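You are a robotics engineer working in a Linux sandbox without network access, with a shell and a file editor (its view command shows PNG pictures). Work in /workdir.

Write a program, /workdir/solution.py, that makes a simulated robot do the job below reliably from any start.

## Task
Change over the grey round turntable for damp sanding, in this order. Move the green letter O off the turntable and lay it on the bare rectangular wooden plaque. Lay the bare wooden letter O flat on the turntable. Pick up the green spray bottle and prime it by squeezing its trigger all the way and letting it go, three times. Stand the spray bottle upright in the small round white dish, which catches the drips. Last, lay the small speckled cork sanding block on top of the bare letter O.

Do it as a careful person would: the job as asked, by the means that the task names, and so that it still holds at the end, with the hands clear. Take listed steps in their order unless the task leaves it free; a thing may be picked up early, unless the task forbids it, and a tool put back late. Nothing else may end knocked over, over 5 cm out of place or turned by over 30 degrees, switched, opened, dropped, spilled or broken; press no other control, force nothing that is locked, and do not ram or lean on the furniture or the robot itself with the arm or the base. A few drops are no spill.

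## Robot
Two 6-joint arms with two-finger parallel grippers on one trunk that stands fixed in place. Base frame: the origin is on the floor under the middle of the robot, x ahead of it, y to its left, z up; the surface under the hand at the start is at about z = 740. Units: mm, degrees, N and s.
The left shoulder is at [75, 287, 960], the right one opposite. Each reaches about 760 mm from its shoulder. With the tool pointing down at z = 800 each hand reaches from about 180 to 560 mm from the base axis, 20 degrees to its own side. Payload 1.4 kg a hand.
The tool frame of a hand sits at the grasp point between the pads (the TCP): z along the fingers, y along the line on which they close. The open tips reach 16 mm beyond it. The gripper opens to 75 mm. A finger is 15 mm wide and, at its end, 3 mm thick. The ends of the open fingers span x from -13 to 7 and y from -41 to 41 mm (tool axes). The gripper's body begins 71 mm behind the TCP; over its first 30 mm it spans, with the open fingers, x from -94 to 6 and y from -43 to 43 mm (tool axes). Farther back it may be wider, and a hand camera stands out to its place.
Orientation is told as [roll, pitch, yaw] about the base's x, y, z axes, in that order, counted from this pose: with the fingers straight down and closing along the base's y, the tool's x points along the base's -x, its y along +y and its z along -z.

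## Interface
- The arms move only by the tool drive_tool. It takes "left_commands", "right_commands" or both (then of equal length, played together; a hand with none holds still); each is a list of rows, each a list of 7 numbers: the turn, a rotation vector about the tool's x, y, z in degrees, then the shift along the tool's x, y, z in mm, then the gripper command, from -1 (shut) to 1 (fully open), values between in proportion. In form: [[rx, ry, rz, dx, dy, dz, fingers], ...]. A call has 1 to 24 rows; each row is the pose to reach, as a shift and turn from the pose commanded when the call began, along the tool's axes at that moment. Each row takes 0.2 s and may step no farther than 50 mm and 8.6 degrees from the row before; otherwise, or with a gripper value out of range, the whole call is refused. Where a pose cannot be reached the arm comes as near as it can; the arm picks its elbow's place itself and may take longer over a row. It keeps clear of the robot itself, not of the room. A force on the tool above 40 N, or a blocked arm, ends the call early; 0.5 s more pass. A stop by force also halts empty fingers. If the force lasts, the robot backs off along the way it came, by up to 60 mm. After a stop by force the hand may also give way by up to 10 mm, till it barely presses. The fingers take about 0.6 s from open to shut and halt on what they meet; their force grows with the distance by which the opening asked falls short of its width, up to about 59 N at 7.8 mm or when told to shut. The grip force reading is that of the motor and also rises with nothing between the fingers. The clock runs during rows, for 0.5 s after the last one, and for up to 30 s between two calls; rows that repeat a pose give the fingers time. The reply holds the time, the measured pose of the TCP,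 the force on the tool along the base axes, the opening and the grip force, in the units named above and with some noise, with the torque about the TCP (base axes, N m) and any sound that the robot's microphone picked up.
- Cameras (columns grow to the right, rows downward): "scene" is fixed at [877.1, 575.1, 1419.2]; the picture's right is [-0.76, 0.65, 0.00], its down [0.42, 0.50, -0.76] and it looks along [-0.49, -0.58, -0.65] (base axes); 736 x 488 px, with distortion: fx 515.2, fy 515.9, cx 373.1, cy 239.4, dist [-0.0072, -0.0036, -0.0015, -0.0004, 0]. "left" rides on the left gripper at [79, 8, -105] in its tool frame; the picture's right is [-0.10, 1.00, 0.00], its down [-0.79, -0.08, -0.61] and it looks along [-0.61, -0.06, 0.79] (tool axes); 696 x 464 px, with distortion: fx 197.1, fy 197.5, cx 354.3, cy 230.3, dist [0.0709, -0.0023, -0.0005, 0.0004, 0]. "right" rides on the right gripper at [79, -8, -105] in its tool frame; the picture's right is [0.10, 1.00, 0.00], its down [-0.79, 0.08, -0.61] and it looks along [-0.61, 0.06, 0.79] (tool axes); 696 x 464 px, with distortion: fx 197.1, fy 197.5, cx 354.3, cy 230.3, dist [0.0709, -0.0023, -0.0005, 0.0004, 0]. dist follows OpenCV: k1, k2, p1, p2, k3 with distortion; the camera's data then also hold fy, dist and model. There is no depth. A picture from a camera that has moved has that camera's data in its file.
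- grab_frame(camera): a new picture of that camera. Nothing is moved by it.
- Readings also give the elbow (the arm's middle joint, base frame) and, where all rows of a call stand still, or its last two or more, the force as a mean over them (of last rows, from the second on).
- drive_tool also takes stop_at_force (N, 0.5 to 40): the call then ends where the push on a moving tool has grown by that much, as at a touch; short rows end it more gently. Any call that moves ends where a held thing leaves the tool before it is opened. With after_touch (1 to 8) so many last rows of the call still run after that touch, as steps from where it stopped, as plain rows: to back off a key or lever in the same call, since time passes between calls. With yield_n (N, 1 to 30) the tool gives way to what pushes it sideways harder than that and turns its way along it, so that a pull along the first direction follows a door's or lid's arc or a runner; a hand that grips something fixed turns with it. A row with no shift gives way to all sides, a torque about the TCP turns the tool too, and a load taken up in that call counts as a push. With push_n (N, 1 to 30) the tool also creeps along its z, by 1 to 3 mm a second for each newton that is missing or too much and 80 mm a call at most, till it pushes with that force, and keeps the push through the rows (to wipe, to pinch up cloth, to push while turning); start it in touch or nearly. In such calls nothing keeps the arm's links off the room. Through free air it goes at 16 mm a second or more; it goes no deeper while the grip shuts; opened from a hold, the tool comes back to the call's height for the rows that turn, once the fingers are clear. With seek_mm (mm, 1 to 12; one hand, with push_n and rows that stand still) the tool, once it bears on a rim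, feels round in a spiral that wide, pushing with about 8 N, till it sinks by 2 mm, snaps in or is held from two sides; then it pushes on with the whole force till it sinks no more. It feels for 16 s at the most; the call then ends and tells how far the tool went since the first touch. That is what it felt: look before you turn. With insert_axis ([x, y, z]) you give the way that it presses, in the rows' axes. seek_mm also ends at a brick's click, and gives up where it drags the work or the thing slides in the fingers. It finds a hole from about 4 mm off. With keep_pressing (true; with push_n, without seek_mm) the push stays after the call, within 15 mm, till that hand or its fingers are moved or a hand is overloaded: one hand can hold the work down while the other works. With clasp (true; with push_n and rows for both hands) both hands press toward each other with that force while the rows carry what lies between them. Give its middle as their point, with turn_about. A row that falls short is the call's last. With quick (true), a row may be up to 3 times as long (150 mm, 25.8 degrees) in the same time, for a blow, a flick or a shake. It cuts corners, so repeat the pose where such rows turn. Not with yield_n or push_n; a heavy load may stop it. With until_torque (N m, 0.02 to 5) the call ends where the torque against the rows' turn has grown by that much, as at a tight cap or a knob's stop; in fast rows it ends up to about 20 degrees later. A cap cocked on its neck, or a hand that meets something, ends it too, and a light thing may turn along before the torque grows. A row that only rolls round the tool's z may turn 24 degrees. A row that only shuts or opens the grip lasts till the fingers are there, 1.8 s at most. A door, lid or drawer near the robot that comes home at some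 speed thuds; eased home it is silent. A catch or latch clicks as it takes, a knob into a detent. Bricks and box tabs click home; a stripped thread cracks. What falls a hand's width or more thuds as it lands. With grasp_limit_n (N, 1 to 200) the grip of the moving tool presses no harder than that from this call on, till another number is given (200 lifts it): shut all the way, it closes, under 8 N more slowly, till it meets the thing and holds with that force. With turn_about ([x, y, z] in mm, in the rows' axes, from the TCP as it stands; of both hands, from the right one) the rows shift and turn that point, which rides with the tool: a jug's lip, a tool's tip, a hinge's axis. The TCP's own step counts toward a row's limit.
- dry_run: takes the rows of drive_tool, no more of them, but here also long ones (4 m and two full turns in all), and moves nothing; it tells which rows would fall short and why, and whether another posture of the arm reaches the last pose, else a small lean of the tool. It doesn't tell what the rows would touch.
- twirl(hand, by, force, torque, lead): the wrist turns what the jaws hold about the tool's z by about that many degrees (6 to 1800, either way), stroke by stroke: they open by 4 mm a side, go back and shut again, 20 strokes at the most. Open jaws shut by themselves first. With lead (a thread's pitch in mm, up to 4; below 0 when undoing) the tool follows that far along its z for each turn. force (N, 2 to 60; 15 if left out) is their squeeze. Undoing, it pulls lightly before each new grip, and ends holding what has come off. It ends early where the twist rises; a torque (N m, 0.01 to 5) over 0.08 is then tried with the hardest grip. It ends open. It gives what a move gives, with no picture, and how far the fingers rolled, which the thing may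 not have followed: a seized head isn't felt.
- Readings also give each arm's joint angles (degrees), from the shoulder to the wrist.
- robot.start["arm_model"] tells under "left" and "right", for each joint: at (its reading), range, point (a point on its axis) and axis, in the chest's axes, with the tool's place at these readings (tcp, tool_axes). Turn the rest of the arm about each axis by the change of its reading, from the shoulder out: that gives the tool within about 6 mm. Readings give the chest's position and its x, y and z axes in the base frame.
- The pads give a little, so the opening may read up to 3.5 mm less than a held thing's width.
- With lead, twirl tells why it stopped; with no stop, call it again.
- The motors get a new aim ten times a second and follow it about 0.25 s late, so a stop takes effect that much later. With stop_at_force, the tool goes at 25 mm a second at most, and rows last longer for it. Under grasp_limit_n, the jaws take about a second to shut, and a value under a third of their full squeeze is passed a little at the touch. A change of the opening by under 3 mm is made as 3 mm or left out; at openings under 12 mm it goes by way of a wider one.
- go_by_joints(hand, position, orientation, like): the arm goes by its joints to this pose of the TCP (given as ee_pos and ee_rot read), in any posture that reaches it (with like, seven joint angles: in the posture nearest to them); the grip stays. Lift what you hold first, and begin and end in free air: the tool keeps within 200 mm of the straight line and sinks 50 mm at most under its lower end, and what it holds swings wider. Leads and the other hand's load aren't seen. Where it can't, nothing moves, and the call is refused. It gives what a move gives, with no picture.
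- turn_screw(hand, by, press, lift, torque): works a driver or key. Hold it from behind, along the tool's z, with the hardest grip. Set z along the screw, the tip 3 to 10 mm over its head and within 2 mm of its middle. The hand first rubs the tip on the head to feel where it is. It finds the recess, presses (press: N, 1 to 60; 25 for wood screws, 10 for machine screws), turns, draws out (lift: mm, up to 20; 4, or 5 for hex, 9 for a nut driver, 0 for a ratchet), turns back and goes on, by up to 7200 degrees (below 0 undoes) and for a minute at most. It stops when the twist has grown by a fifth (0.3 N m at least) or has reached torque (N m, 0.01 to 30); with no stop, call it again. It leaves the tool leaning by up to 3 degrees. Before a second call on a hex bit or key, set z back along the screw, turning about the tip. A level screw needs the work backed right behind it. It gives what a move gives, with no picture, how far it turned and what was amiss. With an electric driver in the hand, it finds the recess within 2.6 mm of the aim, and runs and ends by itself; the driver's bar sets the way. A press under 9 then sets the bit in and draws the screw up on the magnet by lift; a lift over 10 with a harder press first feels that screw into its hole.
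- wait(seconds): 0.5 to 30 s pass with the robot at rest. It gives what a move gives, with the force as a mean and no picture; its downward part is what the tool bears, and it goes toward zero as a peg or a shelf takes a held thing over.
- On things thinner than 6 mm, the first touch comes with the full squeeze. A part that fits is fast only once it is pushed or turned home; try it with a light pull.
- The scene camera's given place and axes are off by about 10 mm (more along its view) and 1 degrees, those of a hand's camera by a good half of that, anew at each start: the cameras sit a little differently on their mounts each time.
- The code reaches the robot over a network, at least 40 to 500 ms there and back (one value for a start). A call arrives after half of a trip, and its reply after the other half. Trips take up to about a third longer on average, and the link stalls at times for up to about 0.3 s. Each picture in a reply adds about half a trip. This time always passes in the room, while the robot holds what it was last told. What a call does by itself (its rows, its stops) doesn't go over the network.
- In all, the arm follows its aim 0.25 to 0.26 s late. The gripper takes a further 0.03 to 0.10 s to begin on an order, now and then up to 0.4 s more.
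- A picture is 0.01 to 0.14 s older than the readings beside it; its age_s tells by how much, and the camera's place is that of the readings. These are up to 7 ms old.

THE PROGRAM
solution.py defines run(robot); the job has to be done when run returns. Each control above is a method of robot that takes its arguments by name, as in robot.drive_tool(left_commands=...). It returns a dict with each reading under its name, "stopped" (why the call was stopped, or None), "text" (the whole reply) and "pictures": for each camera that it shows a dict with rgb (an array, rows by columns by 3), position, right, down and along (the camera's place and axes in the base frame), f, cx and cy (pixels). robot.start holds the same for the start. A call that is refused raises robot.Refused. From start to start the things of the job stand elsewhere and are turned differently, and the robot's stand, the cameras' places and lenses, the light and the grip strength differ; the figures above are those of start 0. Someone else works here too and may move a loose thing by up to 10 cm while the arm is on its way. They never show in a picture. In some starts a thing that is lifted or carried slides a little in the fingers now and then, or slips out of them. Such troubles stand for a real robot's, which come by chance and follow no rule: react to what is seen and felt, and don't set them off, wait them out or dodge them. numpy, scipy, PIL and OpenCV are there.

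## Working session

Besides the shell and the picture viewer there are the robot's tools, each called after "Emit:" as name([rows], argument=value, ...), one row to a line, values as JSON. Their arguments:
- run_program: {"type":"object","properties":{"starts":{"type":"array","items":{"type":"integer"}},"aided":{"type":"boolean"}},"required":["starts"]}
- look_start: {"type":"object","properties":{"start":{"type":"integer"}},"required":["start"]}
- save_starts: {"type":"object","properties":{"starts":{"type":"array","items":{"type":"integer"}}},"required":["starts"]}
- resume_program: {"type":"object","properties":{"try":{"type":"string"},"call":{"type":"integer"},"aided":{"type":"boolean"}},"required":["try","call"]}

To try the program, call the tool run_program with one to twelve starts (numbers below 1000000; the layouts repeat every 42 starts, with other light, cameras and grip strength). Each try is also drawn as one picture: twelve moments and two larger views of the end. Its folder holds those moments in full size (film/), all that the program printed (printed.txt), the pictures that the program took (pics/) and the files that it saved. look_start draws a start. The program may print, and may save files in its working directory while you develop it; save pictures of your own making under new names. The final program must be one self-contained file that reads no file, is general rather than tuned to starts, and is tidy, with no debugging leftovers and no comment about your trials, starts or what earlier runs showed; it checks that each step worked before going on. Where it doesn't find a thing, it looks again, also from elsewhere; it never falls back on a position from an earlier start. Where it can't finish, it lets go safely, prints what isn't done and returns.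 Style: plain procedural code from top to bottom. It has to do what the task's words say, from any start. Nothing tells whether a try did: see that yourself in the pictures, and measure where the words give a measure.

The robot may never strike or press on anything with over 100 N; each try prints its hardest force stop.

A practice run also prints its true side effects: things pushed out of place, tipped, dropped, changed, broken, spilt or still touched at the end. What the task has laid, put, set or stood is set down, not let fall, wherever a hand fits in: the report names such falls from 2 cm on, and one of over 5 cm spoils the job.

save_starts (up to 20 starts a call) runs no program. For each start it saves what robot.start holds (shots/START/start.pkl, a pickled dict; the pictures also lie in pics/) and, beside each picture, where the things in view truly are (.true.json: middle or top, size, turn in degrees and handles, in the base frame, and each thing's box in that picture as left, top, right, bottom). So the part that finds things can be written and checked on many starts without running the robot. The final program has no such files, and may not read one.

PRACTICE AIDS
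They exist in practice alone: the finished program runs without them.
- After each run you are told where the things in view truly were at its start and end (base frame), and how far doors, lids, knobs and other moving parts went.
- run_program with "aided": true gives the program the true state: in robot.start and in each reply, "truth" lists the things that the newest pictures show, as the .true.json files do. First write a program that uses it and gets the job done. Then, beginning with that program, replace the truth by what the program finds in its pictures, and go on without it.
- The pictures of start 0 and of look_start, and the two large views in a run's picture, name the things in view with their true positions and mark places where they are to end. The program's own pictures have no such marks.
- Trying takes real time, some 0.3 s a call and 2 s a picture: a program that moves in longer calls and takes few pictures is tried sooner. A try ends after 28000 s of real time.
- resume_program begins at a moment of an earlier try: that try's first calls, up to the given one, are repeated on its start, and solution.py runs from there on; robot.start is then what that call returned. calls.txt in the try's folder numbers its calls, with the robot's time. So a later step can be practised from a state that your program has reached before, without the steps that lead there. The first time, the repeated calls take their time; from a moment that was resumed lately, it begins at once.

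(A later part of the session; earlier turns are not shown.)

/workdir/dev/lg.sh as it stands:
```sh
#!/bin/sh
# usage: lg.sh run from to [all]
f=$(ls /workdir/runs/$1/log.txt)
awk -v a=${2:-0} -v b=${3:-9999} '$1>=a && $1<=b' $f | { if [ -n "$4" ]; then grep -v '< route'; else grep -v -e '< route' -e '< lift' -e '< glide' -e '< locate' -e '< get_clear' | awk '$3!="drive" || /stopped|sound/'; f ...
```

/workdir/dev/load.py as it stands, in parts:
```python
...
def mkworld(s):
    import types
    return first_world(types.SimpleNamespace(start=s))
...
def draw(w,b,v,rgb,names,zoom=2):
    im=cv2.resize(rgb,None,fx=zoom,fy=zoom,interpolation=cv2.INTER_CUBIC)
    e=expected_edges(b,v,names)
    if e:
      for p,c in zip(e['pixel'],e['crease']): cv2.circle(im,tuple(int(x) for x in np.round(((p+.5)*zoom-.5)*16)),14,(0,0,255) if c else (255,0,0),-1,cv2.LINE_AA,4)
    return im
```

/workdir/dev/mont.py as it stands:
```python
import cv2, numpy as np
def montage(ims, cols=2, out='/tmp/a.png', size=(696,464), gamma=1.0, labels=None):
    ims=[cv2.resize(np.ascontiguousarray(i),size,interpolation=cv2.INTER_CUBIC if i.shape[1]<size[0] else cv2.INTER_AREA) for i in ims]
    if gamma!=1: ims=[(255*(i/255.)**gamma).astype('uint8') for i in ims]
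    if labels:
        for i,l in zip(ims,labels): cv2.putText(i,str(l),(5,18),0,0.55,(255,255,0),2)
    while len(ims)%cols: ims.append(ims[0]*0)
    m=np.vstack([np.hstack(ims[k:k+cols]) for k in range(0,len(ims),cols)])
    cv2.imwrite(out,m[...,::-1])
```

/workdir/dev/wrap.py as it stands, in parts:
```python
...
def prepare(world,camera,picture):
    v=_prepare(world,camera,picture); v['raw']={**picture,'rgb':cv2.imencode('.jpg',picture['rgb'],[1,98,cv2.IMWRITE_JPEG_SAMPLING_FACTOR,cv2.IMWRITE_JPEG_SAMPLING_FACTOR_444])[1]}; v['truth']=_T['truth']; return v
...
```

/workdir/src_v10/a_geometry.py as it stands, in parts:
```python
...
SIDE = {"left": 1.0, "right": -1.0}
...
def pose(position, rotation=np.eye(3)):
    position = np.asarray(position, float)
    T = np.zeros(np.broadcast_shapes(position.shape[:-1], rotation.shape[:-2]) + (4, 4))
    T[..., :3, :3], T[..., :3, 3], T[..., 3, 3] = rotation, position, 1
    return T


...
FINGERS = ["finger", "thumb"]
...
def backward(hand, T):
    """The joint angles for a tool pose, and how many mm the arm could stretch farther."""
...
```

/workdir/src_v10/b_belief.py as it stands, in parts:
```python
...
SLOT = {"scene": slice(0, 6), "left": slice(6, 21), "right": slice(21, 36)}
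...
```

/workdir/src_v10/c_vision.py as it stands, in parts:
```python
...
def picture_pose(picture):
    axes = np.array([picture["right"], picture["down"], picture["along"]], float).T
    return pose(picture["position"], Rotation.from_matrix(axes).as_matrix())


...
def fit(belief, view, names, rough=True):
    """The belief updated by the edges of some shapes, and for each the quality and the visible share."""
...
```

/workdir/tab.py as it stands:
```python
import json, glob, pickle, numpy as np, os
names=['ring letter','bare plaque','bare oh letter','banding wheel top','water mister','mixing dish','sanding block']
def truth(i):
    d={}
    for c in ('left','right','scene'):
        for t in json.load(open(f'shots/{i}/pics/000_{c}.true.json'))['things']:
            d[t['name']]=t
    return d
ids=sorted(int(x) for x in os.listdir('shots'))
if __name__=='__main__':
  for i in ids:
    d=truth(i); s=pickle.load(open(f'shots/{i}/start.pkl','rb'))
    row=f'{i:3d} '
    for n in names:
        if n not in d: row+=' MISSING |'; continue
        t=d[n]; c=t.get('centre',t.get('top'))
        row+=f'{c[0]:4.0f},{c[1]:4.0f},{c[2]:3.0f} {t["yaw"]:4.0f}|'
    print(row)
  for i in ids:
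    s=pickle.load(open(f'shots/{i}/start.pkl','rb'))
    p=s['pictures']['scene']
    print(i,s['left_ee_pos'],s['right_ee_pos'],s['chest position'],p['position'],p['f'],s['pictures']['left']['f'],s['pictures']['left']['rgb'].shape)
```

```bash
cd /workdir; cp dev/final_v10.py solution.py; grep -n "stopped" runs/060_*/log.txt | cut -c1-220; W=200 dev/lg.sh 060_start4040 88 116 all
```

```text
 88 172.9 drive r 22 [640.6 -21.6 894.5] w 35.7 f 55.4 [-0.2 -1.9 -2.8] 
 88 172.9 < travel [right] [646.1 -26.7 882. ] h15 t47 miss [-0.5 -0.4 0.8]
 90 174.0 look#29 right bar tur | tur bar | (2,2,0) bar(0,0,1 t1/1)
 92 175.7 look#30 scene tur | tur gre bar dis pla | (2,2,-0) bar(0,-1,-0 t1/1)
 92 175.7 < locate [turntable]
 93 177.5 drive r 3 [639.4 -18.7 866.4] w 35.7 f 54.9 [5.6 2. -0.6] 
 93 177.5 < glide [right] miss [-2.3 1.7 -4.8] 0.6deg
 95 178.6 look#31 right bar tur | tur bar | (2,2,0) bar(1,0,1 t0/0)
 95 178.6 < home_in [right] miss [-2.1 1.9 -3.7] 0.1deg
 96 181.7 drive r 7 [641.4 -21.3 839.3] w 35.7 f 55.3 [4.4 2.8 -0.5] 
 96 181.7 < glide [right] miss [-0.2 -0.6 -0.8] 0.3deg
 97 183.5 drive r 6 [640.3 -18.3 833.4] w 35.7 f 54.6 [-11.2 -6.3 5.4] 
 97 183.5 < glide [right] miss [-1.2 2.4 9.2] 0.5deg
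 98 184.5 drive r 2 [641.1 -18.3 835.6] w 35.7 f 55.1 [3.7 2.9 -0.5] 
 99 185.7 drive r 2 [639.9 -19. 833. ] w 55.6 f 0.0 [3.3 1.8 0.5] 
100 187.8 drive r 8 [639.8 -19.1 889.4] w 55.6 f 0.1 [-0.6 -0.6 -3. ] 
100 187.8 < glide [right] miss [-0. -0.1 -3.5] 0.4deg
102 188.9 look#32 right bar | tur bar | (2,2,0)
102 188.9 < set_down [right, bare O, turntable] True
104 191.4 look#33 scene tur bar | tur gre bar dis pla | (2,2,0)
104 191.4 < locate [turntable, bare O]
106 193.3 look#34 scene dis bot? | tur gre bar dis pla | (2,2,0)
108 200.2 drive l 20 [307.7 186.3 1021.3] w 55.6 f 0.1 [-5.4 -0.6 -5.2] 
108 200.2 < travel [left] [311.1 188.6 1017.1] h-55 t31 miss [-0.8 0.6 -1. ]
109 201.9 drive l 2 [307.6 186. 1021.4] w 74.5 f 0.1 [-0.1 -0.9 0.1] 
111 202.9 look#35 left bot | tur gre bot bar pla blo | (2,2,0)
111 202.9 < locate [dish, bottle]
111 202.9 < plan [bottle] cost 3.8 left [273.1 4.9 954. ] h-128 t45 spot False
113 210.7 drive r 24 [429. -389.3 1022.4] w 55.6 f 0.0 [4.6 -0.4 1.9] 
114 214.5 drive r 16 [227.3 -522.3 1052.8] w 55.6 f 0.1 [-0.3 3.6 -3.2] 
114 214.5 < travel [right] [233.6 -506.8 1050. ] h-50 t20 miss [-0.2 0.2 -3.4]
116 219.1 drive l 15 [271. -0.4 1015.5] w 74.5 f 0.0 [-5.1 4. -2.6] 
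116 219.1 < travel [left] [273.1 4.9 1014. ] h-128 t45 miss [1.2 -0.3 1.2]
```

```bash
cd /workdir; cat > /tmp/s4.py <<'E'
import sys; sys.path.insert(0,'dev')
from load import *
import json
mount={h:None for h in SIDE}
def stretches(run):
    out=[]
    for f in sorted(glob.glob(f'runs/{run}/pics/*.json')):
        h='left' if 'left' in f else 'right' if 'right' in f else None
        if not h or 'true' in f: continue
        d=json.load(open(f)); d=d.get('camera',d) if isinstance(d.get('camera'),dict) else d
        s=SIDE[h]
        R=np.array([[-0.10*s,1,0],[-0.79,-0.08*s,-0.61],[-0.61,-0.06*s,0.79]]).T
        M=pose([79,8*s,-105],Rotation.from_matrix(R).as_matrix())
        T=picture_pose(d)@inv(M); q,st=backward(h,T)
        out.append((os.path.basename(f),st,T[:3,3],q))
    return out
for o in stretches('059_start4040'):
    if o[1]<12: print(o[0],'%.1f'%o[1],o[2],o[3])
print()
for run in sorted(glob.glob('runs/05[3-69]_*')):
    o=[(x[0][:3],round(float(x[1]),1)) for x in stretches(run[5:]) if x[1]<1.5]
    if o: print(run,o)
E
python /tmp/s4.py
```

```text
131_right.json 3.2 [662.9 -17.6 878.3] [ 21.1  71.5  26.5  35.2  68.5 -21.1]
```

```bash
cd /workdir; cmp solution.py dev/final_v10.py && echo same
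```

```text
same
```

Emit:
run_program(starts=[4044,4045,4046,4047,4048,4049,4050,4051,4052,4053,4054,4055])

```text
start 4044: the program ran to its end; ended at 430 s after 241 calls; force stops 0; side effects: none; picture: runs/061_start4044/film.png
truly, at the start (base frame, mm): ring letter middle [579.0, 363.0, 813.0], turned 22.0 degrees; bare plaque middle [560.0, 560.0, 749.0], turned 0.0 degrees; bare oh letter middle [399.0, 139.0, 755.0], turned 164.0 degrees; banding wheel top top [590.0, 360.0, 798.0], turned -90.0 degrees; water mister middle [266.0, 372.0, 854.0], turned 0.0 degrees; small spray bottle trigger middle [236.0, 378.0, 921.0], turned to -0.0 degrees (shut 0.0, open 20.0); mixing dish middle [379.0, 618.0, 754.0], turned 7.0 degrees; sanding block middle [396.0, 352.0, 755.0], turned -157.0 degrees; filler crumb middle [319.0, -298.0, 741.0], turned -90.0 degrees; stencilled serif letter middle [363.0, -343.0, 755.0], turned -90.0 degrees; mosaic letter middle [468.0, -177.0, 755.0], turned -90.0 degrees; daisy letter middle [488.0, -476.0, 758.0], turned -90.0 degrees; tub lid middle [554.0, -339.0, 789.0], turned -144.0 degrees; filler tub middle [554.0, -339.0, 765.0], turned -144.0 degrees; banding wheel head middle [590.0, 360.0, 792.0], turned to -0.0 degrees (shut 0.0, open 360.0); banding wheel middle [590.0, 360.0, 762.0], turned -90.0 degrees
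truly, at the end (base frame, mm): ring letter middle [561.0, 561.0, 773.0], turned 91.0 degrees; bare plaque middle [561.0, 560.0, 749.0], turned 0.0 degrees; bare oh letter middle [591.0, 362.0, 813.0], turned -144.0 degrees; water mister middle [371.0, 614.0, 861.0], turned 41.0 degrees; small spray bottle trigger middle [345.0, 595.0, 929.0], turned to -0.0 degrees (shut 0.0, open 20.0); mixing dish middle [379.0, 618.0, 754.0], turned 7.0 degrees; sanding block middle [594.0, 362.0, 844.0], turned 137.0 degrees; stencilled serif letter middle [363.0, -343.0, 755.0], turned -90.0 degrees; daisy letter middle [488.0, -476.0, 758.0], turned -90.0 degrees; flowered mug middle [561.0, -645.0, 791.0], turned -154.0 degrees; patterned dish middle [302.0, -814.0, 750.0], turned 166.0 degrees; tub lid middle [554.0, -339.0, 789.0], turned -144.0 degrees
truly, parts that move: small spray bottle trigger turns from 0 (shut) to 20 (open) degrees: -0 at the start, -0 to 20 on the way, -0 at the end; banding wheel head turns from 0 (shut) to 360 (open) degrees: -0 at the start, -0 to 3.6 on the way, 3.4 at the end
The turntable is changed over.

start 4045: the program ran to its end; ended at 416 s after 244 calls; force stops 0; side effects: none; picture: runs/061_start4045/film.png
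truly, at the start (base frame, mm): ring letter middle [588.0, 282.0, 813.0], turned -7.0 degrees; bare plaque middle [574.0, 492.0, 749.0], turned 180.0 degrees; bare oh letter middle [306.0, 106.0, 755.0], turned 45.0 degrees; banding wheel top top [590.0, 310.0, 798.0], turned -90.0 degrees; water mister middle [413.0, 486.0, 852.0], turned 38.0 degrees; small spray bottle trigger middle [389.0, 467.0, 920.0], turned to -0.0 degrees (shut 0.0, open 20.0); mixing dish middle [332.0, 622.0, 754.0], turned 44.0 degrees; sanding block middle [329.0, 291.0, 755.0], turned 163.0 degrees; stencilled serif letter middle [363.0, -393.0, 755.0], turned -90.0 degrees; mosaic letter middle [468.0, -227.0, 755.0], turned -90.0 degrees; filler crumb middle [319.0, -348.0, 741.0], turned -90.0 degrees; tub lid middle [554.0, -389.0, 789.0], turned -144.0 degrees; filler tub middle [554.0, -389.0, 765.0], turned -144.0 degrees; stencilled tee letter middle [465.0, -101.0, 755.0], turned -90.0 degrees; daisy letter middle [488.0, -526.0, 758.0], turned -90.0 degrees; jar lid middle [678.0, -467.0, 805.0], turned -97.0 degrees
truly, at the end (base frame, mm): ring letter middle [573.0, 490.0, 773.0], turned 90.0 degrees; bare plaque middle [574.0, 493.0, 749.0], turned 179.0 degrees; bare oh letter middle [590.0, 311.0, 813.0], turned 102.0 degrees; banding wheel top top [590.0, 310.0, 798.0], turned -87.0 degrees; water mister middle [325.0, 617.0, 862.0], turned 28.0 degrees; small spray bottle trigger middle [298.0, 602.0, 929.0], turned to -0.0 degrees (shut 0.0, open 20.0); mixing dish middle [332.0, 622.0, 754.0], turned 45.0 degrees; sanding block middle [593.0, 310.0, 844.0], turned -169.0 degrees; stencilled serif letter middle [363.0, -393.0, 755.0], turned -90.0 degrees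; daisy letter middle [488.0, -526.0, 758.0], turned -90.0 degrees; tub lid middle [554.0, -389.0, 789.0], turned -144.0 degrees; bare aitch letter middle [540.0, 635.0, 755.0], turned -93.0 degrees
truly, parts that move: small spray bottle trigger turns from 0 (shut) to 20 (open) degrees: -0 at the start, -0 to 20 on the way, -0 at the end; banding wheel head turns from 0 (shut) to 360 (open) degrees: 0 at the start, 0 to 3.4 on the way, 3.4 at the end
The turntable is changed over.

start 4046: the program ran to its end; ended at 508 s after 313 calls; force stops 0; side effects: none; picture: runs/061_start4046/film.png
truly, at the start (base frame, mm): ring letter middle [637.0, -146.0, 813.0], turned 59.0 degrees; bare plaque middle [699.0, 43.0, 749.0], turned -32.0 degrees; bare oh letter middle [415.0, -235.0, 755.0], turned 140.0 degrees; banding wheel top top [636.0, -127.0, 798.0], turned -135.0 degrees; water mister middle [540.0, 228.0, 852.0], turned 123.0 degrees; small spray bottle trigger middle [557.0, 203.0, 920.0], turned to -0.0 degrees (shut 0.0, open 20.0); mixing dish middle [760.0, 279.0, 754.0], turned 133.0 degrees; sanding block middle [430.0, 30.0, 755.0], turned 59.0 degrees; jar lid middle [355.0, -589.0, 819.0], turned 160.0 degrees; mosaic letter middle [171.0, -421.0, 755.0], turned -135.0 degrees; stencilled tee letter middle [257.0, -329.0, 755.0], turned -135.0 degrees; sage paint jar middle [355.0, -589.0, 782.0], turned 160.0 degrees; tub lid middle [117.0, -596.0, 789.0], turned 171.0 degrees; filler tub middle [117.0, -596.0, 765.0], turned 171.0 degrees; grey paintbrush middle [492.0, -496.0, 746.0], turned -57.0 degrees; black paintbrush middle [298.0, -753.0, 829.0], turned -174.0 degrees
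truly, at the end (base frame, mm): ring letter middle [692.0, 63.0, 773.0], turned 128.0 degrees; bare plaque middle [702.0, 44.0, 749.0], turned -32.0 degrees; bare oh letter middle [636.0, -127.0, 813.0], turned 117.0 degrees; water mister middle [769.0, 274.0, 862.0], turned 175.0 degrees; small spray bottle trigger middle [799.0, 268.0, 930.0], turned to -0.0 degrees (shut 0.0, open 20.0); mixing dish middle [762.0, 279.0, 754.0], turned 133.0 degrees; sanding block middle [642.0, -126.0, 844.0], turned 26.0 degrees; jar lid middle [355.0, -589.0, 819.0], turned 160.0 degrees; tub lid middle [117.0, -596.0, 789.0], turned 171.0 degrees; sage paint jar middle [355.0, -589.0, 782.0], turned 160.0 degrees; mosaic letter middle [171.0, -421.0, 755.0], turned -135.0 degrees; filler tub middle [117.0, -596.0, 765.0], turned 171.0 degrees; black paintbrush middle [298.0, -753.0, 829.0], turned -174.0 degrees; stencilled tee letter middle [257.0, -329.0, 755.0], turned -135.0 degrees; jar lid middle [149.0, -739.0, 805.0], turned -142.0 degrees; bottle cap middle [208.0, -846.0, 934.0], turned -164.0 degrees
truly, parts that move: small spray bottle trigger turns from 0 (shut) to 20 (open) degrees: -0 at the start, -0 to 20 on the way, -0 at the end; banding wheel head turns from 0 (shut) to 360 (open) degrees: 0 at the start, -1.9 to 3.3 on the way, 3.3 at the end; glue gun trigger turns from 0 (shut) to 22 (open) degrees: -0 at the start, -0 to -0 on the way, -0 at the end
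Trouble: the bare O is not where it was
Trouble: the bottle slipped out of the left hand
Trouble: the bottle has to be held in another way
The turntable is changed over.

start 4047: the program ran to its end; ended at 508 s after 364 calls; force stops 0; side effects: none; picture: runs/061_start4047/film.png
truly, at the start (base frame, mm): ring letter middle [549.0, -184.0, 813.0], turned -163.0 degrees; bare plaque middle [675.0, -66.0, 749.0], turned 121.0 degrees; bare oh letter middle [238.0, -168.0, 755.0], turned 38.0 degrees; banding wheel top top [566.0, -198.0, 798.0], turned -135.0 degrees; water mister middle [416.0, -90.0, 852.0], turned 84.0 degrees; small spray bottle trigger middle [413.0, -121.0, 920.0], turned to -0.0 degrees (shut 0.0, open 20.0); mixing dish middle [610.0, 287.0, 754.0], turned 172.0 degrees; sanding block middle [321.0, 75.0, 755.0], turned -133.0 degrees; stencilled tee letter middle [187.0, -400.0, 755.0], turned -135.0 degrees; banding wheel head middle [566.0, -198.0, 792.0], turned to -0.0 degrees (shut 0.0, open 360.0); banding wheel middle [566.0, -198.0, 762.0], turned -135.0 degrees; mosaic letter middle [100.0, -492.0, 755.0], turned -135.0 degrees
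truly, at the end (base frame, mm): ring letter middle [678.0, -54.0, 773.0], turned -143.0 degrees; bare plaque middle [676.0, -67.0, 749.0], turned 121.0 degrees; bare oh letter middle [567.0, -199.0, 813.0], turned -73.0 degrees; banding wheel top top [566.0, -198.0, 798.0], turned -132.0 degrees; water mister middle [618.0, 284.0, 862.0], turned 168.0 degrees; small spray bottle trigger middle [646.0, 276.0, 930.0], turned to -0.0 degrees (shut 0.0, open 20.0); mixing dish middle [611.0, 287.0, 754.0], turned 172.0 degrees; sanding block middle [567.0, -200.0, 844.0], turned -164.0 degrees; jar lid middle [284.0, -659.0, 819.0], turned 160.0 degrees; stencilled tee letter middle [187.0, -400.0, 755.0], turned -135.0 degrees; sage paint jar middle [284.0, -659.0, 782.0], turned 160.0 degrees; mosaic letter middle [100.0, -492.0, 755.0], turned -135.0 degrees; tub lid middle [46.0, -667.0, 789.0], turned 171.0 degrees; grey paintbrush middle [421.0, -567.0, 746.0], turned -57.0 degrees; filler tub middle [46.0, -667.0, 765.0], turned 171.0 degrees; crumpled glove middle [387.0, -684.0, 746.0]
truly, parts that move: small spray bottle trigger turns from 0 (shut) to 20 (open) degrees: -0 at the start, -0 to 20 on the way, -0 at the end; banding wheel head turns from 0 (shut) to 360 (open) degrees: -0 at the start, -0 to 3.1 on the way, 3.1 at the end
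Trouble: the block is not where it was
The turntable is changed over.

start 4048: the program ran to its end; ended at 483 s after 294 calls; force stops 0; side effects: none; picture: runs/061_start4048/film.png
truly, at the start (base frame, mm): ring letter middle [687.0, -8.0, 813.0], turned 15.0 degrees; bare plaque middle [604.0, 153.0, 749.0], turned -176.0 degrees; bare oh letter middle [601.0, -290.0, 755.0], turned -164.0 degrees; banding wheel top top [690.0, -40.0, 798.0], turned -90.0 degrees; water mister middle [348.0, -23.0, 852.0], turned 143.0 degrees; small spray bottle trigger middle [372.0, -42.0, 920.0], turned to -0.0 degrees (shut 0.0, open 20.0); mixing dish middle [467.0, 321.0, 754.0], turned -118.0 degrees; sanding block middle [366.0, -184.0, 755.0], turned 49.0 degrees; stencilled tee letter middle [565.0, -451.0, 755.0], turned -90.0 degrees; banding wheel head middle [690.0, -40.0, 792.0], turned to -0.0 degrees (shut 0.0, open 360.0)
truly, at the end (base frame, mm): ring letter middle [610.0, 150.0, 773.0], turned 95.0 degrees; bare plaque middle [605.0, 152.0, 749.0], turned -175.0 degrees; bare oh letter middle [692.0, -41.0, 813.0], turned -85.0 degrees; banding wheel top top [690.0, -40.0, 798.0], turned -86.0 degrees; water mister middle [478.0, 323.0, 862.0], turned -170.0 degrees; small spray bottle trigger middle [507.0, 328.0, 930.0], turned to -0.0 degrees (shut 0.0, open 20.0); mixing dish middle [471.0, 322.0, 754.0], turned -120.0 degrees; sanding block middle [696.0, -38.0, 844.0], turned 19.0 degrees; stencilled serif letter middle [463.0, -743.0, 755.0], turned -90.0 degrees
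truly, parts that move: small spray bottle trigger turns from 0 (shut) to 20 (open) degrees: -0 at the start, -0 to 20 on the way, -0 at the end; banding wheel head turns from 0 (shut) to 360 (open) degrees: -0 at the start, -0 to 3.7 on the way, 3.7 at the end; glue gun trigger turns from 0 (shut) to 22 (open) degrees: -0 at the start, -0 to -0 on the way, -0 at the end
The turntable is changed over.

start 4049: the program ran to its end; ended at 467 s after 282 calls; force stops 0; side effects: none; picture: runs/061_start4049/film.png
truly, at the start (base frame, mm): ring letter middle [614.0, -175.0, 813.0], turned -104.0 degrees; bare plaque middle [678.0, 1.0, 749.0], turned -56.0 degrees; bare oh letter middle [312.0, -156.0, 755.0], turned 55.0 degrees; banding wheel top top [601.0, -163.0, 798.0], turned -135.0 degrees; water mister middle [431.0, 112.0, 852.0], turned 122.0 degrees; small spray bottle trigger middle [447.0, 87.0, 920.0], turned to -0.0 degrees (shut 0.0, open 20.0); mixing dish middle [598.0, 304.0, 754.0], turned -120.0 degrees; sanding block middle [332.0, 37.0, 755.0], turned -135.0 degrees; stencilled tee letter middle [222.0, -365.0, 755.0], turned -135.0 degrees; banding wheel head middle [601.0, -163.0, 792.0], turned to 0.0 degrees (shut 0.0, open 360.0); banding wheel middle [601.0, -163.0, 762.0], turned -135.0 degrees; mosaic letter middle [135.0, -457.0, 755.0], turned -135.0 degrees
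truly, at the end (base frame, mm): ring letter middle [680.0, 18.0, 773.0], turned -66.0 degrees; bare plaque middle [679.0, 1.0, 749.0], turned -57.0 degrees; bare oh letter middle [603.0, -162.0, 813.0], turned -5.0 degrees; banding wheel top top [601.0, -163.0, 798.0], turned -133.0 degrees; water mister middle [606.0, 302.0, 862.0], turned 164.0 degrees; small spray bottle trigger middle [635.0, 294.0, 930.0], turned to -0.0 degrees (shut 0.0, open 20.0); mixing dish middle [598.0, 304.0, 754.0], turned -120.0 degrees; sanding block middle [603.0, -163.0, 844.0], turned -115.0 degrees; jar lid middle [319.0, -624.0, 819.0], turned 160.0 degrees; sage paint jar middle [319.0, -624.0, 782.0], turned 160.0 degrees; mosaic letter middle [135.0, -457.0, 755.0], turned -135.0 degrees; stencilled tee letter middle [222.0, -365.0, 755.0], turned -135.0 degrees; tub lid middle [81.0, -632.0, 789.0], turned 171.0 degrees; filler tub middle [81.0, -632.0, 765.0], turned 171.0 degrees; black paintbrush middle [263.0, -789.0, 829.0], turned -174.0 degrees; grey paintbrush middle [457.0, -532.0, 746.0], turned -57.0 degrees
truly, parts that move: small spray bottle trigger turns from 0 (shut) to 20 (open) degrees: -0 at the start, -0 to 20 on the way, -0 at the end; banding wheel head turns from 0 (shut) to 360 (open) degrees: 0 at the start, 0 to 2.3 on the way, 2.2 at the end
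Trouble: the bare O is not where it was
Trouble: the fingers did not get down round the bare O
The turntable is changed over.

start 4050: the program ran to its end; ended at 443 s after 295 calls; force stops 0; side effects: none; picture: runs/061_start4050/film.png
truly, at the start (base frame, mm): ring letter middle [570.0, -164.0, 813.0], turned 52.0 degrees; bare plaque middle [689.0, 22.0, 749.0], turned -44.0 degrees; bare oh letter middle [283.0, -160.0, 755.0], turned -81.0 degrees; banding wheel top top [601.0, -163.0, 798.0], turned -135.0 degrees; water mister middle [494.0, 97.0, 852.0], turned -58.0 degrees; small spray bottle trigger middle [478.0, 123.0, 920.0], turned to -0.0 degrees (shut 0.0, open 20.0); mixing dish middle [655.0, 288.0, 754.0], turned 43.0 degrees; sanding block middle [406.0, 14.0, 755.0], turned 155.0 degrees; jar lid middle [319.0, -624.0, 819.0], turned 160.0 degrees; stencilled tee letter middle [222.0, -365.0, 755.0], turned -135.0 degrees; mosaic letter middle [135.0, -457.0, 755.0], turned -135.0 degrees; sage paint jar middle [319.0, -624.0, 782.0], turned 160.0 degrees; tub lid middle [81.0, -632.0, 789.0], turned 171.0 degrees; grey paintbrush middle [457.0, -532.0, 746.0], turned -57.0 degrees; filler tub middle [81.0, -632.0, 765.0], turned 171.0 degrees; crumpled glove middle [423.0, -648.0, 746.0]
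truly, at the end (base frame, mm): ring letter middle [688.0, 17.0, 773.0], turned 120.0 degrees; bare plaque middle [690.0, 22.0, 749.0], turned -44.0 degrees; bare oh letter middle [602.0, -164.0, 813.0], turned 36.0 degrees; water mister middle [648.0, 291.0, 861.0], turned 0.0 degrees; small spray bottle trigger middle [618.0, 293.0, 929.0], turned to -0.0 degrees (shut 0.0, open 20.0); mixing dish middle [656.0, 289.0, 754.0], turned 43.0 degrees; sanding block middle [603.0, -165.0, 844.0], turned 151.0 degrees; jar lid middle [319.0, -624.0, 819.0], turned 160.0 degrees; sage paint jar middle [319.0, -624.0, 782.0], turned 160.0 degrees; mosaic letter middle [135.0, -457.0, 755.0], turned -135.0 degrees; stencilled tee letter middle [222.0, -365.0, 755.0], turned -135.0 degrees; tub lid middle [81.0, -632.0, 789.0], turned 171.0 degrees; filler tub middle [81.0, -632.0, 765.0], turned 171.0 degrees; black paintbrush middle [262.0, -789.0, 829.0], turned -174.0 degrees; grey paintbrush middle [457.0, -532.0, 746.0], turned -57.0 degrees; jar lid middle [113.0, -775.0, 805.0], turned -142.0 degrees
truly, parts that move: small spray bottle trigger turns from 0 (shut) to 20 (open) degrees: -0 at the start, -0 to 20 on the way, -0 at the end; banding wheel head turns from 0 (shut) to 360 (open) degrees: -0 at the start, -1.7 to -0 on the way, -1.5 at the end
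The turntable is changed over.

start 4051: the program ran to its end; ended at 837 s after 448 calls; force stops 0; side effects: none; picture: runs/061_start4051/film.png
truly, at the start (base frame, mm): ring letter middle [597.0, -148.0, 813.0], turned -51.0 degrees; bare plaque middle [703.0, -20.0, 749.0], turned 151.0 degrees; bare oh letter middle [342.0, -216.0, 755.0], turned 157.0 degrees; banding wheel top top [601.0, -163.0, 798.0], turned -135.0 degrees; water mister middle [437.0, -8.0, 852.0], turned 46.0 degrees; small spray bottle trigger middle [415.0, -30.0, 920.0], turned to -0.0 degrees (shut 0.0, open 20.0); mixing dish middle [634.0, 167.0, 754.0], turned 52.0 degrees; sanding block middle [330.0, 13.0, 755.0], turned -115.0 degrees; stencilled tee letter middle [222.0, -365.0, 755.0], turned -135.0 degrees; banding wheel head middle [601.0, -163.0, 792.0], turned to -0.0 degrees (shut 0.0, open 360.0); banding wheel middle [601.0, -163.0, 762.0], turned -135.0 degrees; mosaic letter middle [135.0, -457.0, 755.0], turned -135.0 degrees; grey paintbrush middle [457.0, -532.0, 746.0], turned -57.0 degrees; jar lid middle [319.0, -624.0, 819.0], turned 160.0 degrees
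truly, at the end (base frame, mm): ring letter middle [704.0, -9.0, 773.0], turned -85.0 degrees; bare plaque middle [703.0, -20.0, 749.0], turned 151.0 degrees; bare oh letter middle [600.0, -161.0, 813.0], turned 157.0 degrees; water mister middle [643.0, 166.0, 862.0], turned 178.0 degrees; small spray bottle trigger middle [674.0, 165.0, 929.0], turned to -0.0 degrees (shut 0.0, open 20.0); mixing dish middle [633.0, 167.0, 754.0], turned 53.0 degrees; sanding block middle [602.0, -161.0, 844.0], turned -115.0 degrees; jar lid middle [319.0, -624.0, 819.0], turned 160.0 degrees; sage paint jar middle [319.0, -624.0, 782.0], turned 160.0 degrees; mosaic letter middle [135.0, -457.0, 755.0], turned -135.0 degrees; stencilled tee letter middle [222.0, -365.0, 755.0], turned -135.0 degrees; tub lid middle [81.0, -632.0, 789.0], turned 171.0 degrees; filler tub middle [81.0, -632.0, 765.0], turned 171.0 degrees; black paintbrush middle [262.0, -789.0, 829.0], turned -174.0 degrees; jar lid middle [113.0, -775.0, 805.0], turned -142.0 degrees; grey paintbrush middle [457.0, -532.0, 746.0], turned -57.0 degrees
truly, parts that move: small spray bottle trigger turns from 0 (shut) to 20 (open) degrees: -0 at the start, -0 to 20 on the way, -0 at the end; banding wheel head turns from 0 (shut) to 360 (open) degrees: -0 at the start, -0.7 to 1.2 on the way, 1.1 at the end
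Trouble: the bare O is not where it was
Trouble: the bottle does not rest well on the dish
The turntable is changed over.

start 4052: the program ran to its end; ended at 453 s after 260 calls; force stops 0; side effects: none; picture: runs/061_start4052/film.png
truly, at the start (base frame, mm): ring letter middle [568.0, -155.0, 813.0], turned -130.0 degrees; bare plaque middle [692.0, -3.0, 749.0], turned -49.0 degrees; bare oh letter middle [382.0, -233.0, 755.0], turned -119.0 degrees; banding wheel top top [601.0, -163.0, 798.0], turned -135.0 degrees; water mister middle [468.0, 97.0, 852.0], turned 120.0 degrees; small spray bottle trigger middle [483.0, 71.0, 920.0], turned to -0.0 degrees (shut 0.0, open 20.0); mixing dish middle [576.0, 201.0, 754.0], turned -15.0 degrees; sanding block middle [298.0, -28.0, 755.0], turned -158.0 degrees; stencilled tee letter middle [222.0, -365.0, 755.0], turned -135.0 degrees; banding wheel head middle [601.0, -163.0, 792.0], turned to -0.0 degrees (shut 0.0, open 360.0); banding wheel middle [601.0, -163.0, 762.0], turned -135.0 degrees; mosaic letter middle [135.0, -457.0, 755.0], turned -135.0 degrees
truly, at the end (base frame, mm): ring letter middle [693.0, 10.0, 773.0], turned -65.0 degrees; bare plaque middle [692.0, -2.0, 749.0], turned -49.0 degrees; bare oh letter middle [602.0, -164.0, 813.0], turned -78.0 degrees; banding wheel top top [601.0, -163.0, 798.0], turned -132.0 degrees; water mister middle [587.0, 198.0, 862.0], turned 167.0 degrees; small spray bottle trigger middle [617.0, 190.0, 929.0], turned to -0.0 degrees (shut 0.0, open 20.0); mixing dish middle [577.0, 201.0, 754.0], turned -15.0 degrees; sanding block middle [608.0, -164.0, 844.0], turned -170.0 degrees; jar lid middle [319.0, -624.0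, 819.0], turned 160.0 degrees; sage paint jar middle [319.0, -624.0, 782.0], turned 160.0 degrees; mosaic letter middle [135.0, -457.0, 755.0], turned -135.0 degrees; stencilled tee letter middle [222.0, -365.0, 755.0], turned -135.0 degrees; tub lid middle [81.0, -632.0, 789.0], turned 171.0 degrees; filler tub middle [81.0, -632.0, 765.0], turned 171.0 degrees; black paintbrush middle [263.0, -789.0, 829.0], turned -174.0 degrees; grey paintbrush middle [457.0, -532.0, 746.0], turned -57.0 degrees
truly, parts that move: small spray bottle trigger turns from 0 (shut) to 20 (open) degrees: -0 at the start, -0 to 20 on the way, -0 at the end; banding wheel head turns from 0 (shut) to 360 (open) degrees: -0 at the start, -0 to 2.7 on the way, 2.7 at the end
The turntable is changed over.

start 4053: the program ran to its end; ended at 413 s after 258 calls; force stops 0; side effects: none; picture: runs/061_start4053/film.png
truly, at the start (base frame, mm): ring letter middle [559.0, 341.0, 813.0], turned -3.0 degrees; bare plaque middle [573.0, 530.0, 749.0], turned 158.0 degrees; bare oh letter middle [325.0, 153.0, 755.0], turned -97.0 degrees; banding wheel top top [540.0, 360.0, 798.0], turned -90.0 degrees; water mister middle [357.0, 547.0, 852.0], turned -175.0 degrees; small spray bottle trigger middle [387.0, 549.0, 920.0], turned to -0.0 degrees (shut 0.0, open 20.0); mixing dish middle [207.0, 560.0, 754.0], turned 178.0 degrees; sanding block middle [218.0, 351.0, 755.0], turned 145.0 degrees; stencilled tee letter middle [415.0, -51.0, 755.0], turned -90.0 degrees; mosaic letter middle [418.0, -177.0, 755.0], turned -90.0 degrees; banding wheel head middle [540.0, 360.0, 792.0], turned to 0.0 degrees (shut 0.0, open 360.0); banding wheel middle [540.0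, 360.0, 762.0], turned -90.0 degrees; filler crumb middle [269.0, -298.0, 741.0], turned -90.0 degrees; stencilled serif letter middle [313.0, -343.0, 755.0], turned -90.0 degrees; bare aitch letter middle [490.0, 685.0, 755.0], turned -93.0 degrees
truly, at the end (base frame, mm): ring letter middle [576.0, 531.0, 773.0], turned -106.0 degrees; bare plaque middle [573.0, 530.0, 749.0], turned 158.0 degrees; bare oh letter middle [540.0, 358.0, 813.0], turned 4.0 degrees; water mister middle [218.0, 563.0, 861.0], turned -162.0 degrees; small spray bottle trigger middle [248.0, 573.0, 929.0], turned to -0.0 degrees (shut 0.0, open 20.0); mixing dish middle [209.0, 560.0, 754.0], turned 178.0 degrees; sanding block middle [542.0, 357.0, 844.0], turned 75.0 degrees; stencilled serif letter middle [313.0, -343.0, 755.0], turned -90.0 degrees; daisy letter middle [438.0, -476.0, 758.0], turned -90.0 degrees; flowered mug middle [511.0, -645.0, 791.0], turned -154.0 degrees; tub lid middle [504.0, -339.0, 789.0], turned -144.0 degrees; filler tub middle [504.0, -339.0, 765.0], turned -144.0 degrees; banding wheel head middle [540.0, 360.0, 792.0], turned to 5.4 degrees (shut 0.0, open 360.0); patterned dish middle [252.0, -814.0, 750.0], turned 166.0 degrees; bare aitch letter middle [490.0, 685.0, 755.0], turned -93.0 degrees
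truly, parts that move: small spray bottle trigger turns from 0 (shut) to 20 (open) degrees: -0 at the start, -0 to 20 on the way, -0 at the end; banding wheel head turns from 0 (shut) to 360 (open) degrees: 0 at the start, -0.1 to 5.5 on the way, 5.4 at the end
Trouble: the right camera does not show the fingers
The turntable is changed over.

start 4054: the program ran to its end; ended at 400 s after 231 calls; force stops 0; side effects: none; picture: runs/061_start4054/film.png
truly, at the start (base frame, mm): ring letter middle [618.0, -157.0, 813.0], turned 34.0 degrees; bare plaque middle [663.0, 13.0, 749.0], turned 126.0 degrees; bare oh letter middle [368.0, -181.0, 755.0], turned 58.0 degrees; banding wheel top top [601.0, -163.0, 798.0], turned -135.0 degrees; water mister middle [381.0, 55.0, 852.0], turned 125.0 degrees; small spray bottle trigger middle [399.0, 30.0, 920.0], turned to -0.0 degrees (shut 0.0, open 20.0); mixing dish middle [595.0, 211.0, 754.0], turned -124.0 degrees; sanding block middle [481.0, -32.0, 755.0], turned 132.0 degrees; stencilled tee letter middle [222.0, -365.0, 755.0], turned -135.0 degrees; banding wheel head middle [601.0, -163.0, 792.0], turned to 0.0 degrees (shut 0.0, open 360.0); banding wheel middle [601.0, -163.0, 762.0], turned -135.0 degrees; mosaic letter middle [135.0, -457.0, 755.0], turned -135.0 degrees
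truly, at the end (base frame, mm): ring letter middle [664.0, 24.0, 773.0], turned 73.0 degrees; bare plaque middle [664.0, 13.0, 749.0], turned 126.0 degrees; bare oh letter middle [603.0, -164.0, 813.0], turned 109.0 degrees; water mister middle [605.0, 212.0, 862.0], turned -180.0 degrees; small spray bottle trigger middle [635.0, 214.0, 930.0], turned to -0.0 degrees (shut 0.0, open 20.0); mixing dish middle [596.0, 211.0, 754.0], turned -124.0 degrees; sanding block middle [609.0, -166.0, 844.0], turned -165.0 degrees; jar lid middle [319.0, -624.0, 819.0], turned 160.0 degrees; sage paint jar middle [319.0, -624.0, 782.0], turned 160.0 degrees; mosaic letter middle [135.0, -457.0, 755.0], turned -135.0 degrees; stencilled tee letter middle [222.0, -365.0, 755.0], turned -135.0 degrees; tub lid middle [81.0, -632.0, 789.0], turned 171.0 degrees; filler tub middle [81.0, -632.0, 765.0], turned 171.0 degrees; black paintbrush middle [263.0, -789.0, 829.0], turned -174.0 degrees; grey paintbrush middle [457.0, -532.0, 746.0], turned -57.0 degrees; jar lid middle [114.0, -775.0, 805.0], turned -142.0 degrees
truly, parts that move: small spray bottle trigger turns from 0 (shut) to 20 (open) degrees: -0 at the start, -0 to 20 on the way, -0 at the end; banding wheel head turns from 0 (shut) to 360 (open) degrees: 0 at the start, 0 to 8.1 on the way, 8.1 at the end
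The turntable is changed over.

start 4055: the program ran to its end; ended at 552 s after 366 calls; force stops 0; side effects: none; picture: runs/061_start4055/film.png
truly, at the start (base frame, mm): ring letter middle [643.0, -114.0, 813.0], turned 137.0 degrees; bare plaque middle [678.0, 97.0, 749.0], turned 135.0 degrees; bare oh letter middle [295.0, -87.0, 755.0], turned -174.0 degrees; banding wheel top top [636.0, -127.0, 798.0], turned -135.0 degrees; water mister middle [380.0, 69.0, 852.0], turned 56.0 degrees; small spray bottle trigger middle [363.0, 44.0, 920.0], turned to -0.0 degrees (shut 0.0, open 20.0); mixing dish middle [612.0, 302.0, 754.0], turned -105.0 degrees; sanding block middle [486.0, -31.0, 755.0], turned -100.0 degrees; stencilled tee letter middle [257.0, -329.0, 755.0], turned -135.0 degrees; mosaic letter middle [171.0, -421.0, 755.0], turned -135.0 degrees; banding wheel head middle [636.0, -127.0, 792.0], turned to -0.0 degrees (shut 0.0, open 360.0); banding wheel middle [636.0, -127.0, 762.0], turned -135.0 degrees
truly, at the end (base frame, mm): ring letter middle [681.0, 97.0, 773.0], turned 46.0 degrees; bare plaque middle [679.0, 96.0, 749.0], turned 135.0 degrees; bare oh letter middle [640.0, -130.0, 813.0], turned 93.0 degrees; water mister middle [621.0, 302.0, 862.0], turned -178.0 degrees; small spray bottle trigger middle [651.0, 303.0, 930.0], turned to -0.0 degrees (shut 0.0, open 20.0); mixing dish middle [612.0, 302.0, 754.0], turned -105.0 degrees; sanding block middle [645.0, -129.0, 844.0], turned -167.0 degrees; jar lid middle [355.0, -589.0, 819.0], turned 160.0 degrees; tub lid middle [117.0, -596.0, 789.0], turned 171.0 degrees; sage paint jar middle [355.0, -589.0, 782.0], turned 160.0 degrees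; mosaic letter middle [171.0, -421.0, 755.0], turned -135.0 degrees; filler tub middle [117.0, -596.0, 765.0], turned 171.0 degrees; black paintbrush middle [298.0, -753.0, 829.0], turned -174.0 degrees; jar lid middle [149.0, -739.0, 805.0], turned -142.0 degrees; stencilled tee letter middle [257.0, -329.0, 755.0], turned -135.0 degrees; bottle cap middle [208.0, -846.0, 934.0], turned -164.0 degrees
truly, parts that move: small spray bottle trigger turns from 0 (shut) to 20 (open) degrees: -0 at the start, -0 to 20 on the way, -0 at the end; banding wheel head turns from 0 (shut) to 360 (open) degrees: -0 at the start, -0 to 3.7 on the way, 3.2 at the end
The turntable is changed over.
```

```bash
cd /workdir; ls runs/061_start4053/pics/*.png | head -16; python - <<'E'
import sys; sys.path.insert(0,'dev')
from mont import *
import glob
fs=sorted(glob.glob('runs/061_start4053/pics/*.png'))
fs=[f for f in fs if 'right' in f][:5]+[f for f in fs if 'left' in f][1:2]
montage([cv2.imread(f)[...,::-1] for f in fs],2,'/tmp/a.png',labels=[f[-14:] for f in fs])
E
```

```text
runs/061_start4053/pics/000_left.png
runs/061_start4053/pics/000_right.png
runs/061_start4053/pics/000_scene.png
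runs/061_start4053/pics/007_left.png
runs/061_start4053/pics/014_right.png
runs/061_start4053/pics/019_right.png
runs/061_start4053/pics/024_right.png
runs/061_start4053/pics/030_left.png
runs/061_start4053/pics/036_right.png
runs/061_start4053/pics/041_right.png
runs/061_start4053/pics/046_left.png
runs/061_start4053/pics/053_right.png
runs/061_start4053/pics/059_left.png
runs/061_start4053/pics/065_scene.png
runs/061_start4053/pics/067_scene.png
runs/061_start4053/pics/074_left.png
```

View /tmp/a.png

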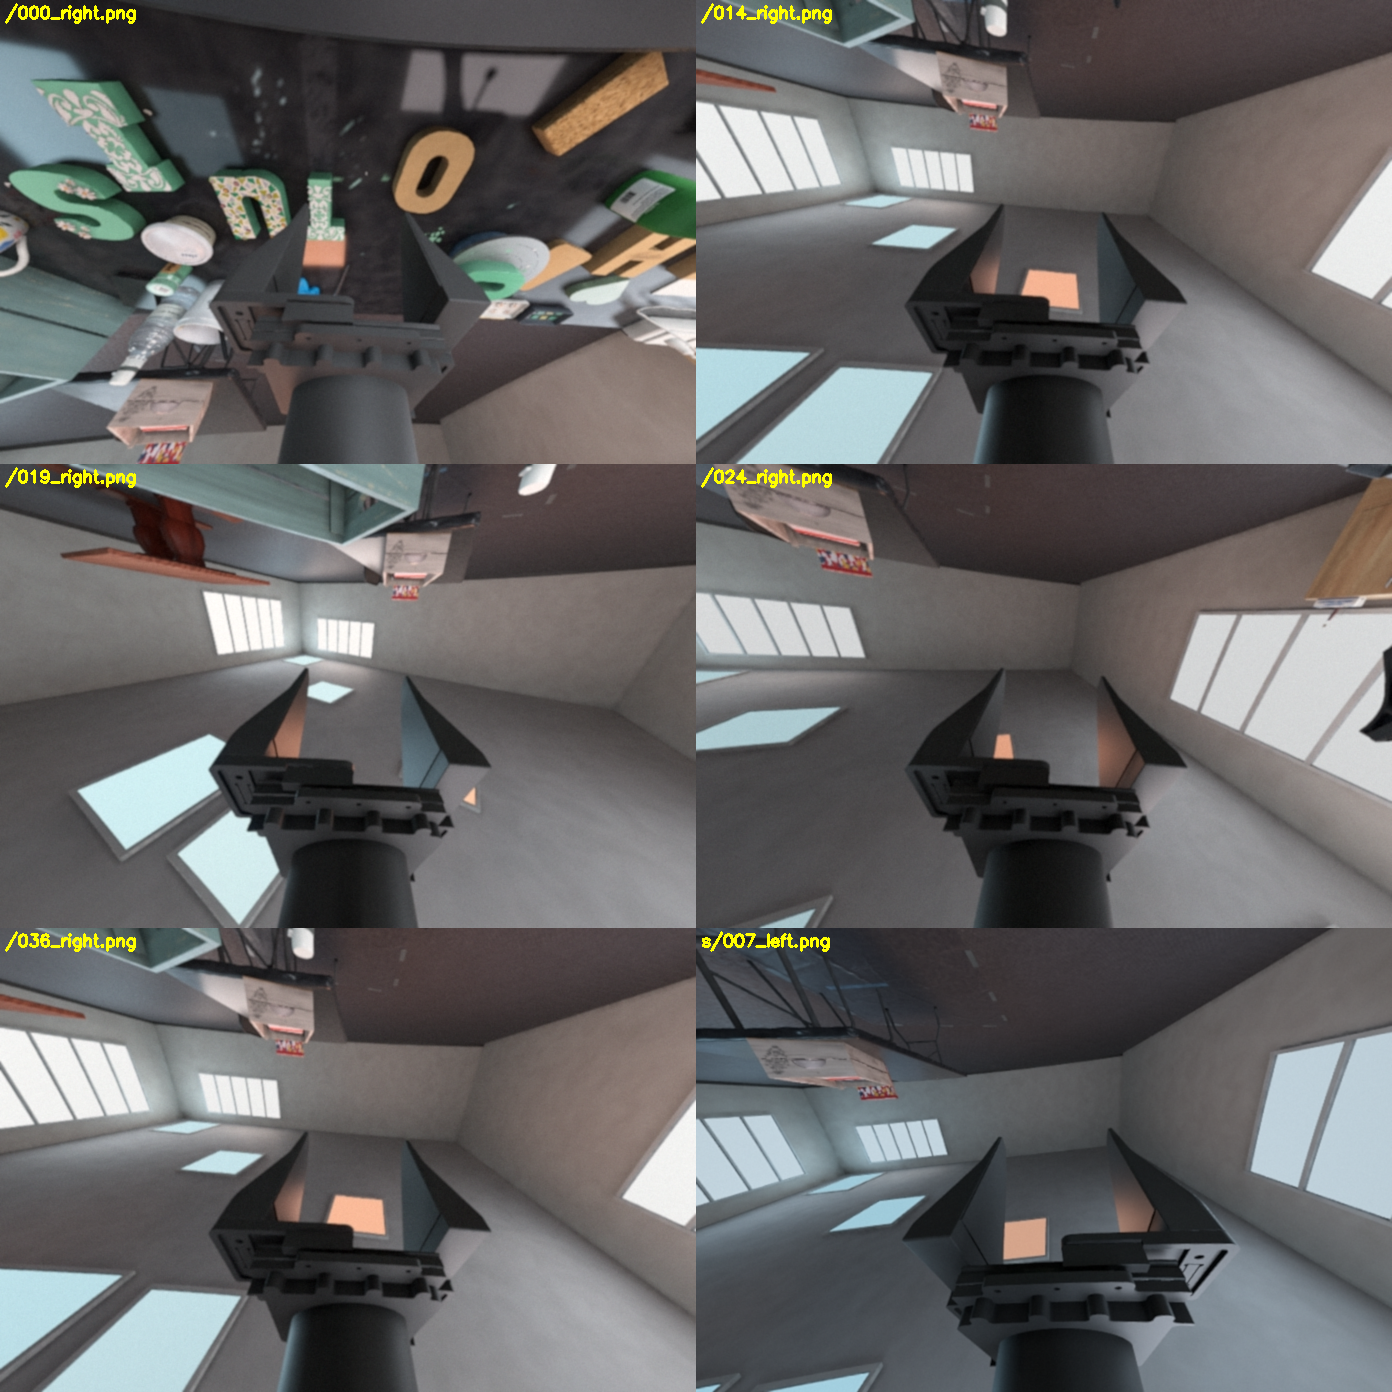

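Emit:
save_starts(starts=[4053])

```text
shots/4053: start.pkl, pics/000_scene.true.json, pics/000_right.true.json, pics/000_left.true.json
```

```bash
cd /workdir; cat runs/061_start4053/pics/014_right.json | head -50 | tr -d '\n ' ; echo; cat > /tmp/s5.py <<'E'
import sys; sys.path.insert(0,'dev')
from load import *
import json
s=pickle.load(open('shots/4053/start.pkl','rb'))
w0=mkworld(s)
print(w0['mount'])
def view_of(f,w):
    d=json.load(open(f[:-4]+'.json')); d['rgb']=cv2.imread(f)[...,::-1].copy()
    h='left' if 'left' in f else 'right'
    return prepare(w,h,d),d['rgb']
ims=[]
for n in ('014_right','019_right','024_right','036_right','041_right','007_left'):
    w=mkworld(s); v,rgb=view_of(f'runs/061_start4053/pics/{n}.png',w)
    b,m=fit(w['belief'],v,FINGERS)
    print(n,{str(k):round(float(x[0]),2) for k,x in m.items()},b['error'][SLOT[v['camera']]][9:])
    ims.append(draw(w,b,v,rgb,FINGERS,3)[500:1000,600:1500])
montage(ims,2,'/tmp/a.png',size=(720,400))
E
python /tmp/s5.py; grep -h "< calibrate" runs/0[3-6]*/log.txt | sed 's/.*\] \[//; s/\].*//' | awk '{m=($1<$2)?$1:$2; print m}' | sort -n | awk '{a[NR]=$1} END{print NR; for(i=1;i<=20;i++) printf "%s ",a[i]; print "median",a[int(NR/2)]}'
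```

```text
{"position":[381.7,-335.0,1099.9],"right":[0.0583,0.9939,-0.0942],"down":[-0.3222,0.1081,0.9405],"along":[0.9449,-0.0245,0.3266],"f":197.1,"cx":354.3,"cy":230.3,"fy":197.5,"dist":[0.0709,-0.0023,-0.0005,0.0004,0],"model":"radial","age_s":0.039}
{'left': array([[  -0.1,   -0.8,   -0.6,   80.2],
       [   1. ,   -0.1,   -0.1,    7.8],
       [   0. ,   -0.6,    0.8, -105.3],
       [   0. ,    0. ,    0. ,    1. ]]), 'right': array([[   0.1,   -0.8,   -0.6,   78.9],
       [   1. ,    0.1,    0.1,   -8.1],
       [  -0. ,   -0.6,    0.8, -104.9],
       [   0. ,    0. ,    0. ,    1. ]])}
014_right {'thumb': 0.17, 'finger': 0.27} [ 4.2 -0.4 11.8  0.   0.2  0.1]
019_right {'thumb': 0.61, 'finger': 0.24} [ -1.3   1.8 -11.5  -0.   -0.1  -0.2]
024_right {'thumb': 0.26, 'finger': 0.18} [-1.3  0.2 -6.1  0.  -0.1 -0.2]
036_right {'thumb': 0.16, 'finger': 0.22} [ 0.2 -2.3  2.2  0.1  0.1  0.5]
041_right {'thumb': 0.61, 'finger': 0.27} [ -1.2   1.8 -11.8  -0.1  -0.1  -0.1]
007_left {'thumb': 0.31, 'finger': 0.3} [-2.2  3.7  0.9 -0.1 -0.1 -0.1]
258
2.6 2.6 2.6 2.7 2.7 2.7 2.7 2.7 2.7 2.7 2.7 2.7 2.8 2.8 2.8 2.8 2.8 2.8 2.8 2.9 median 3.6
```

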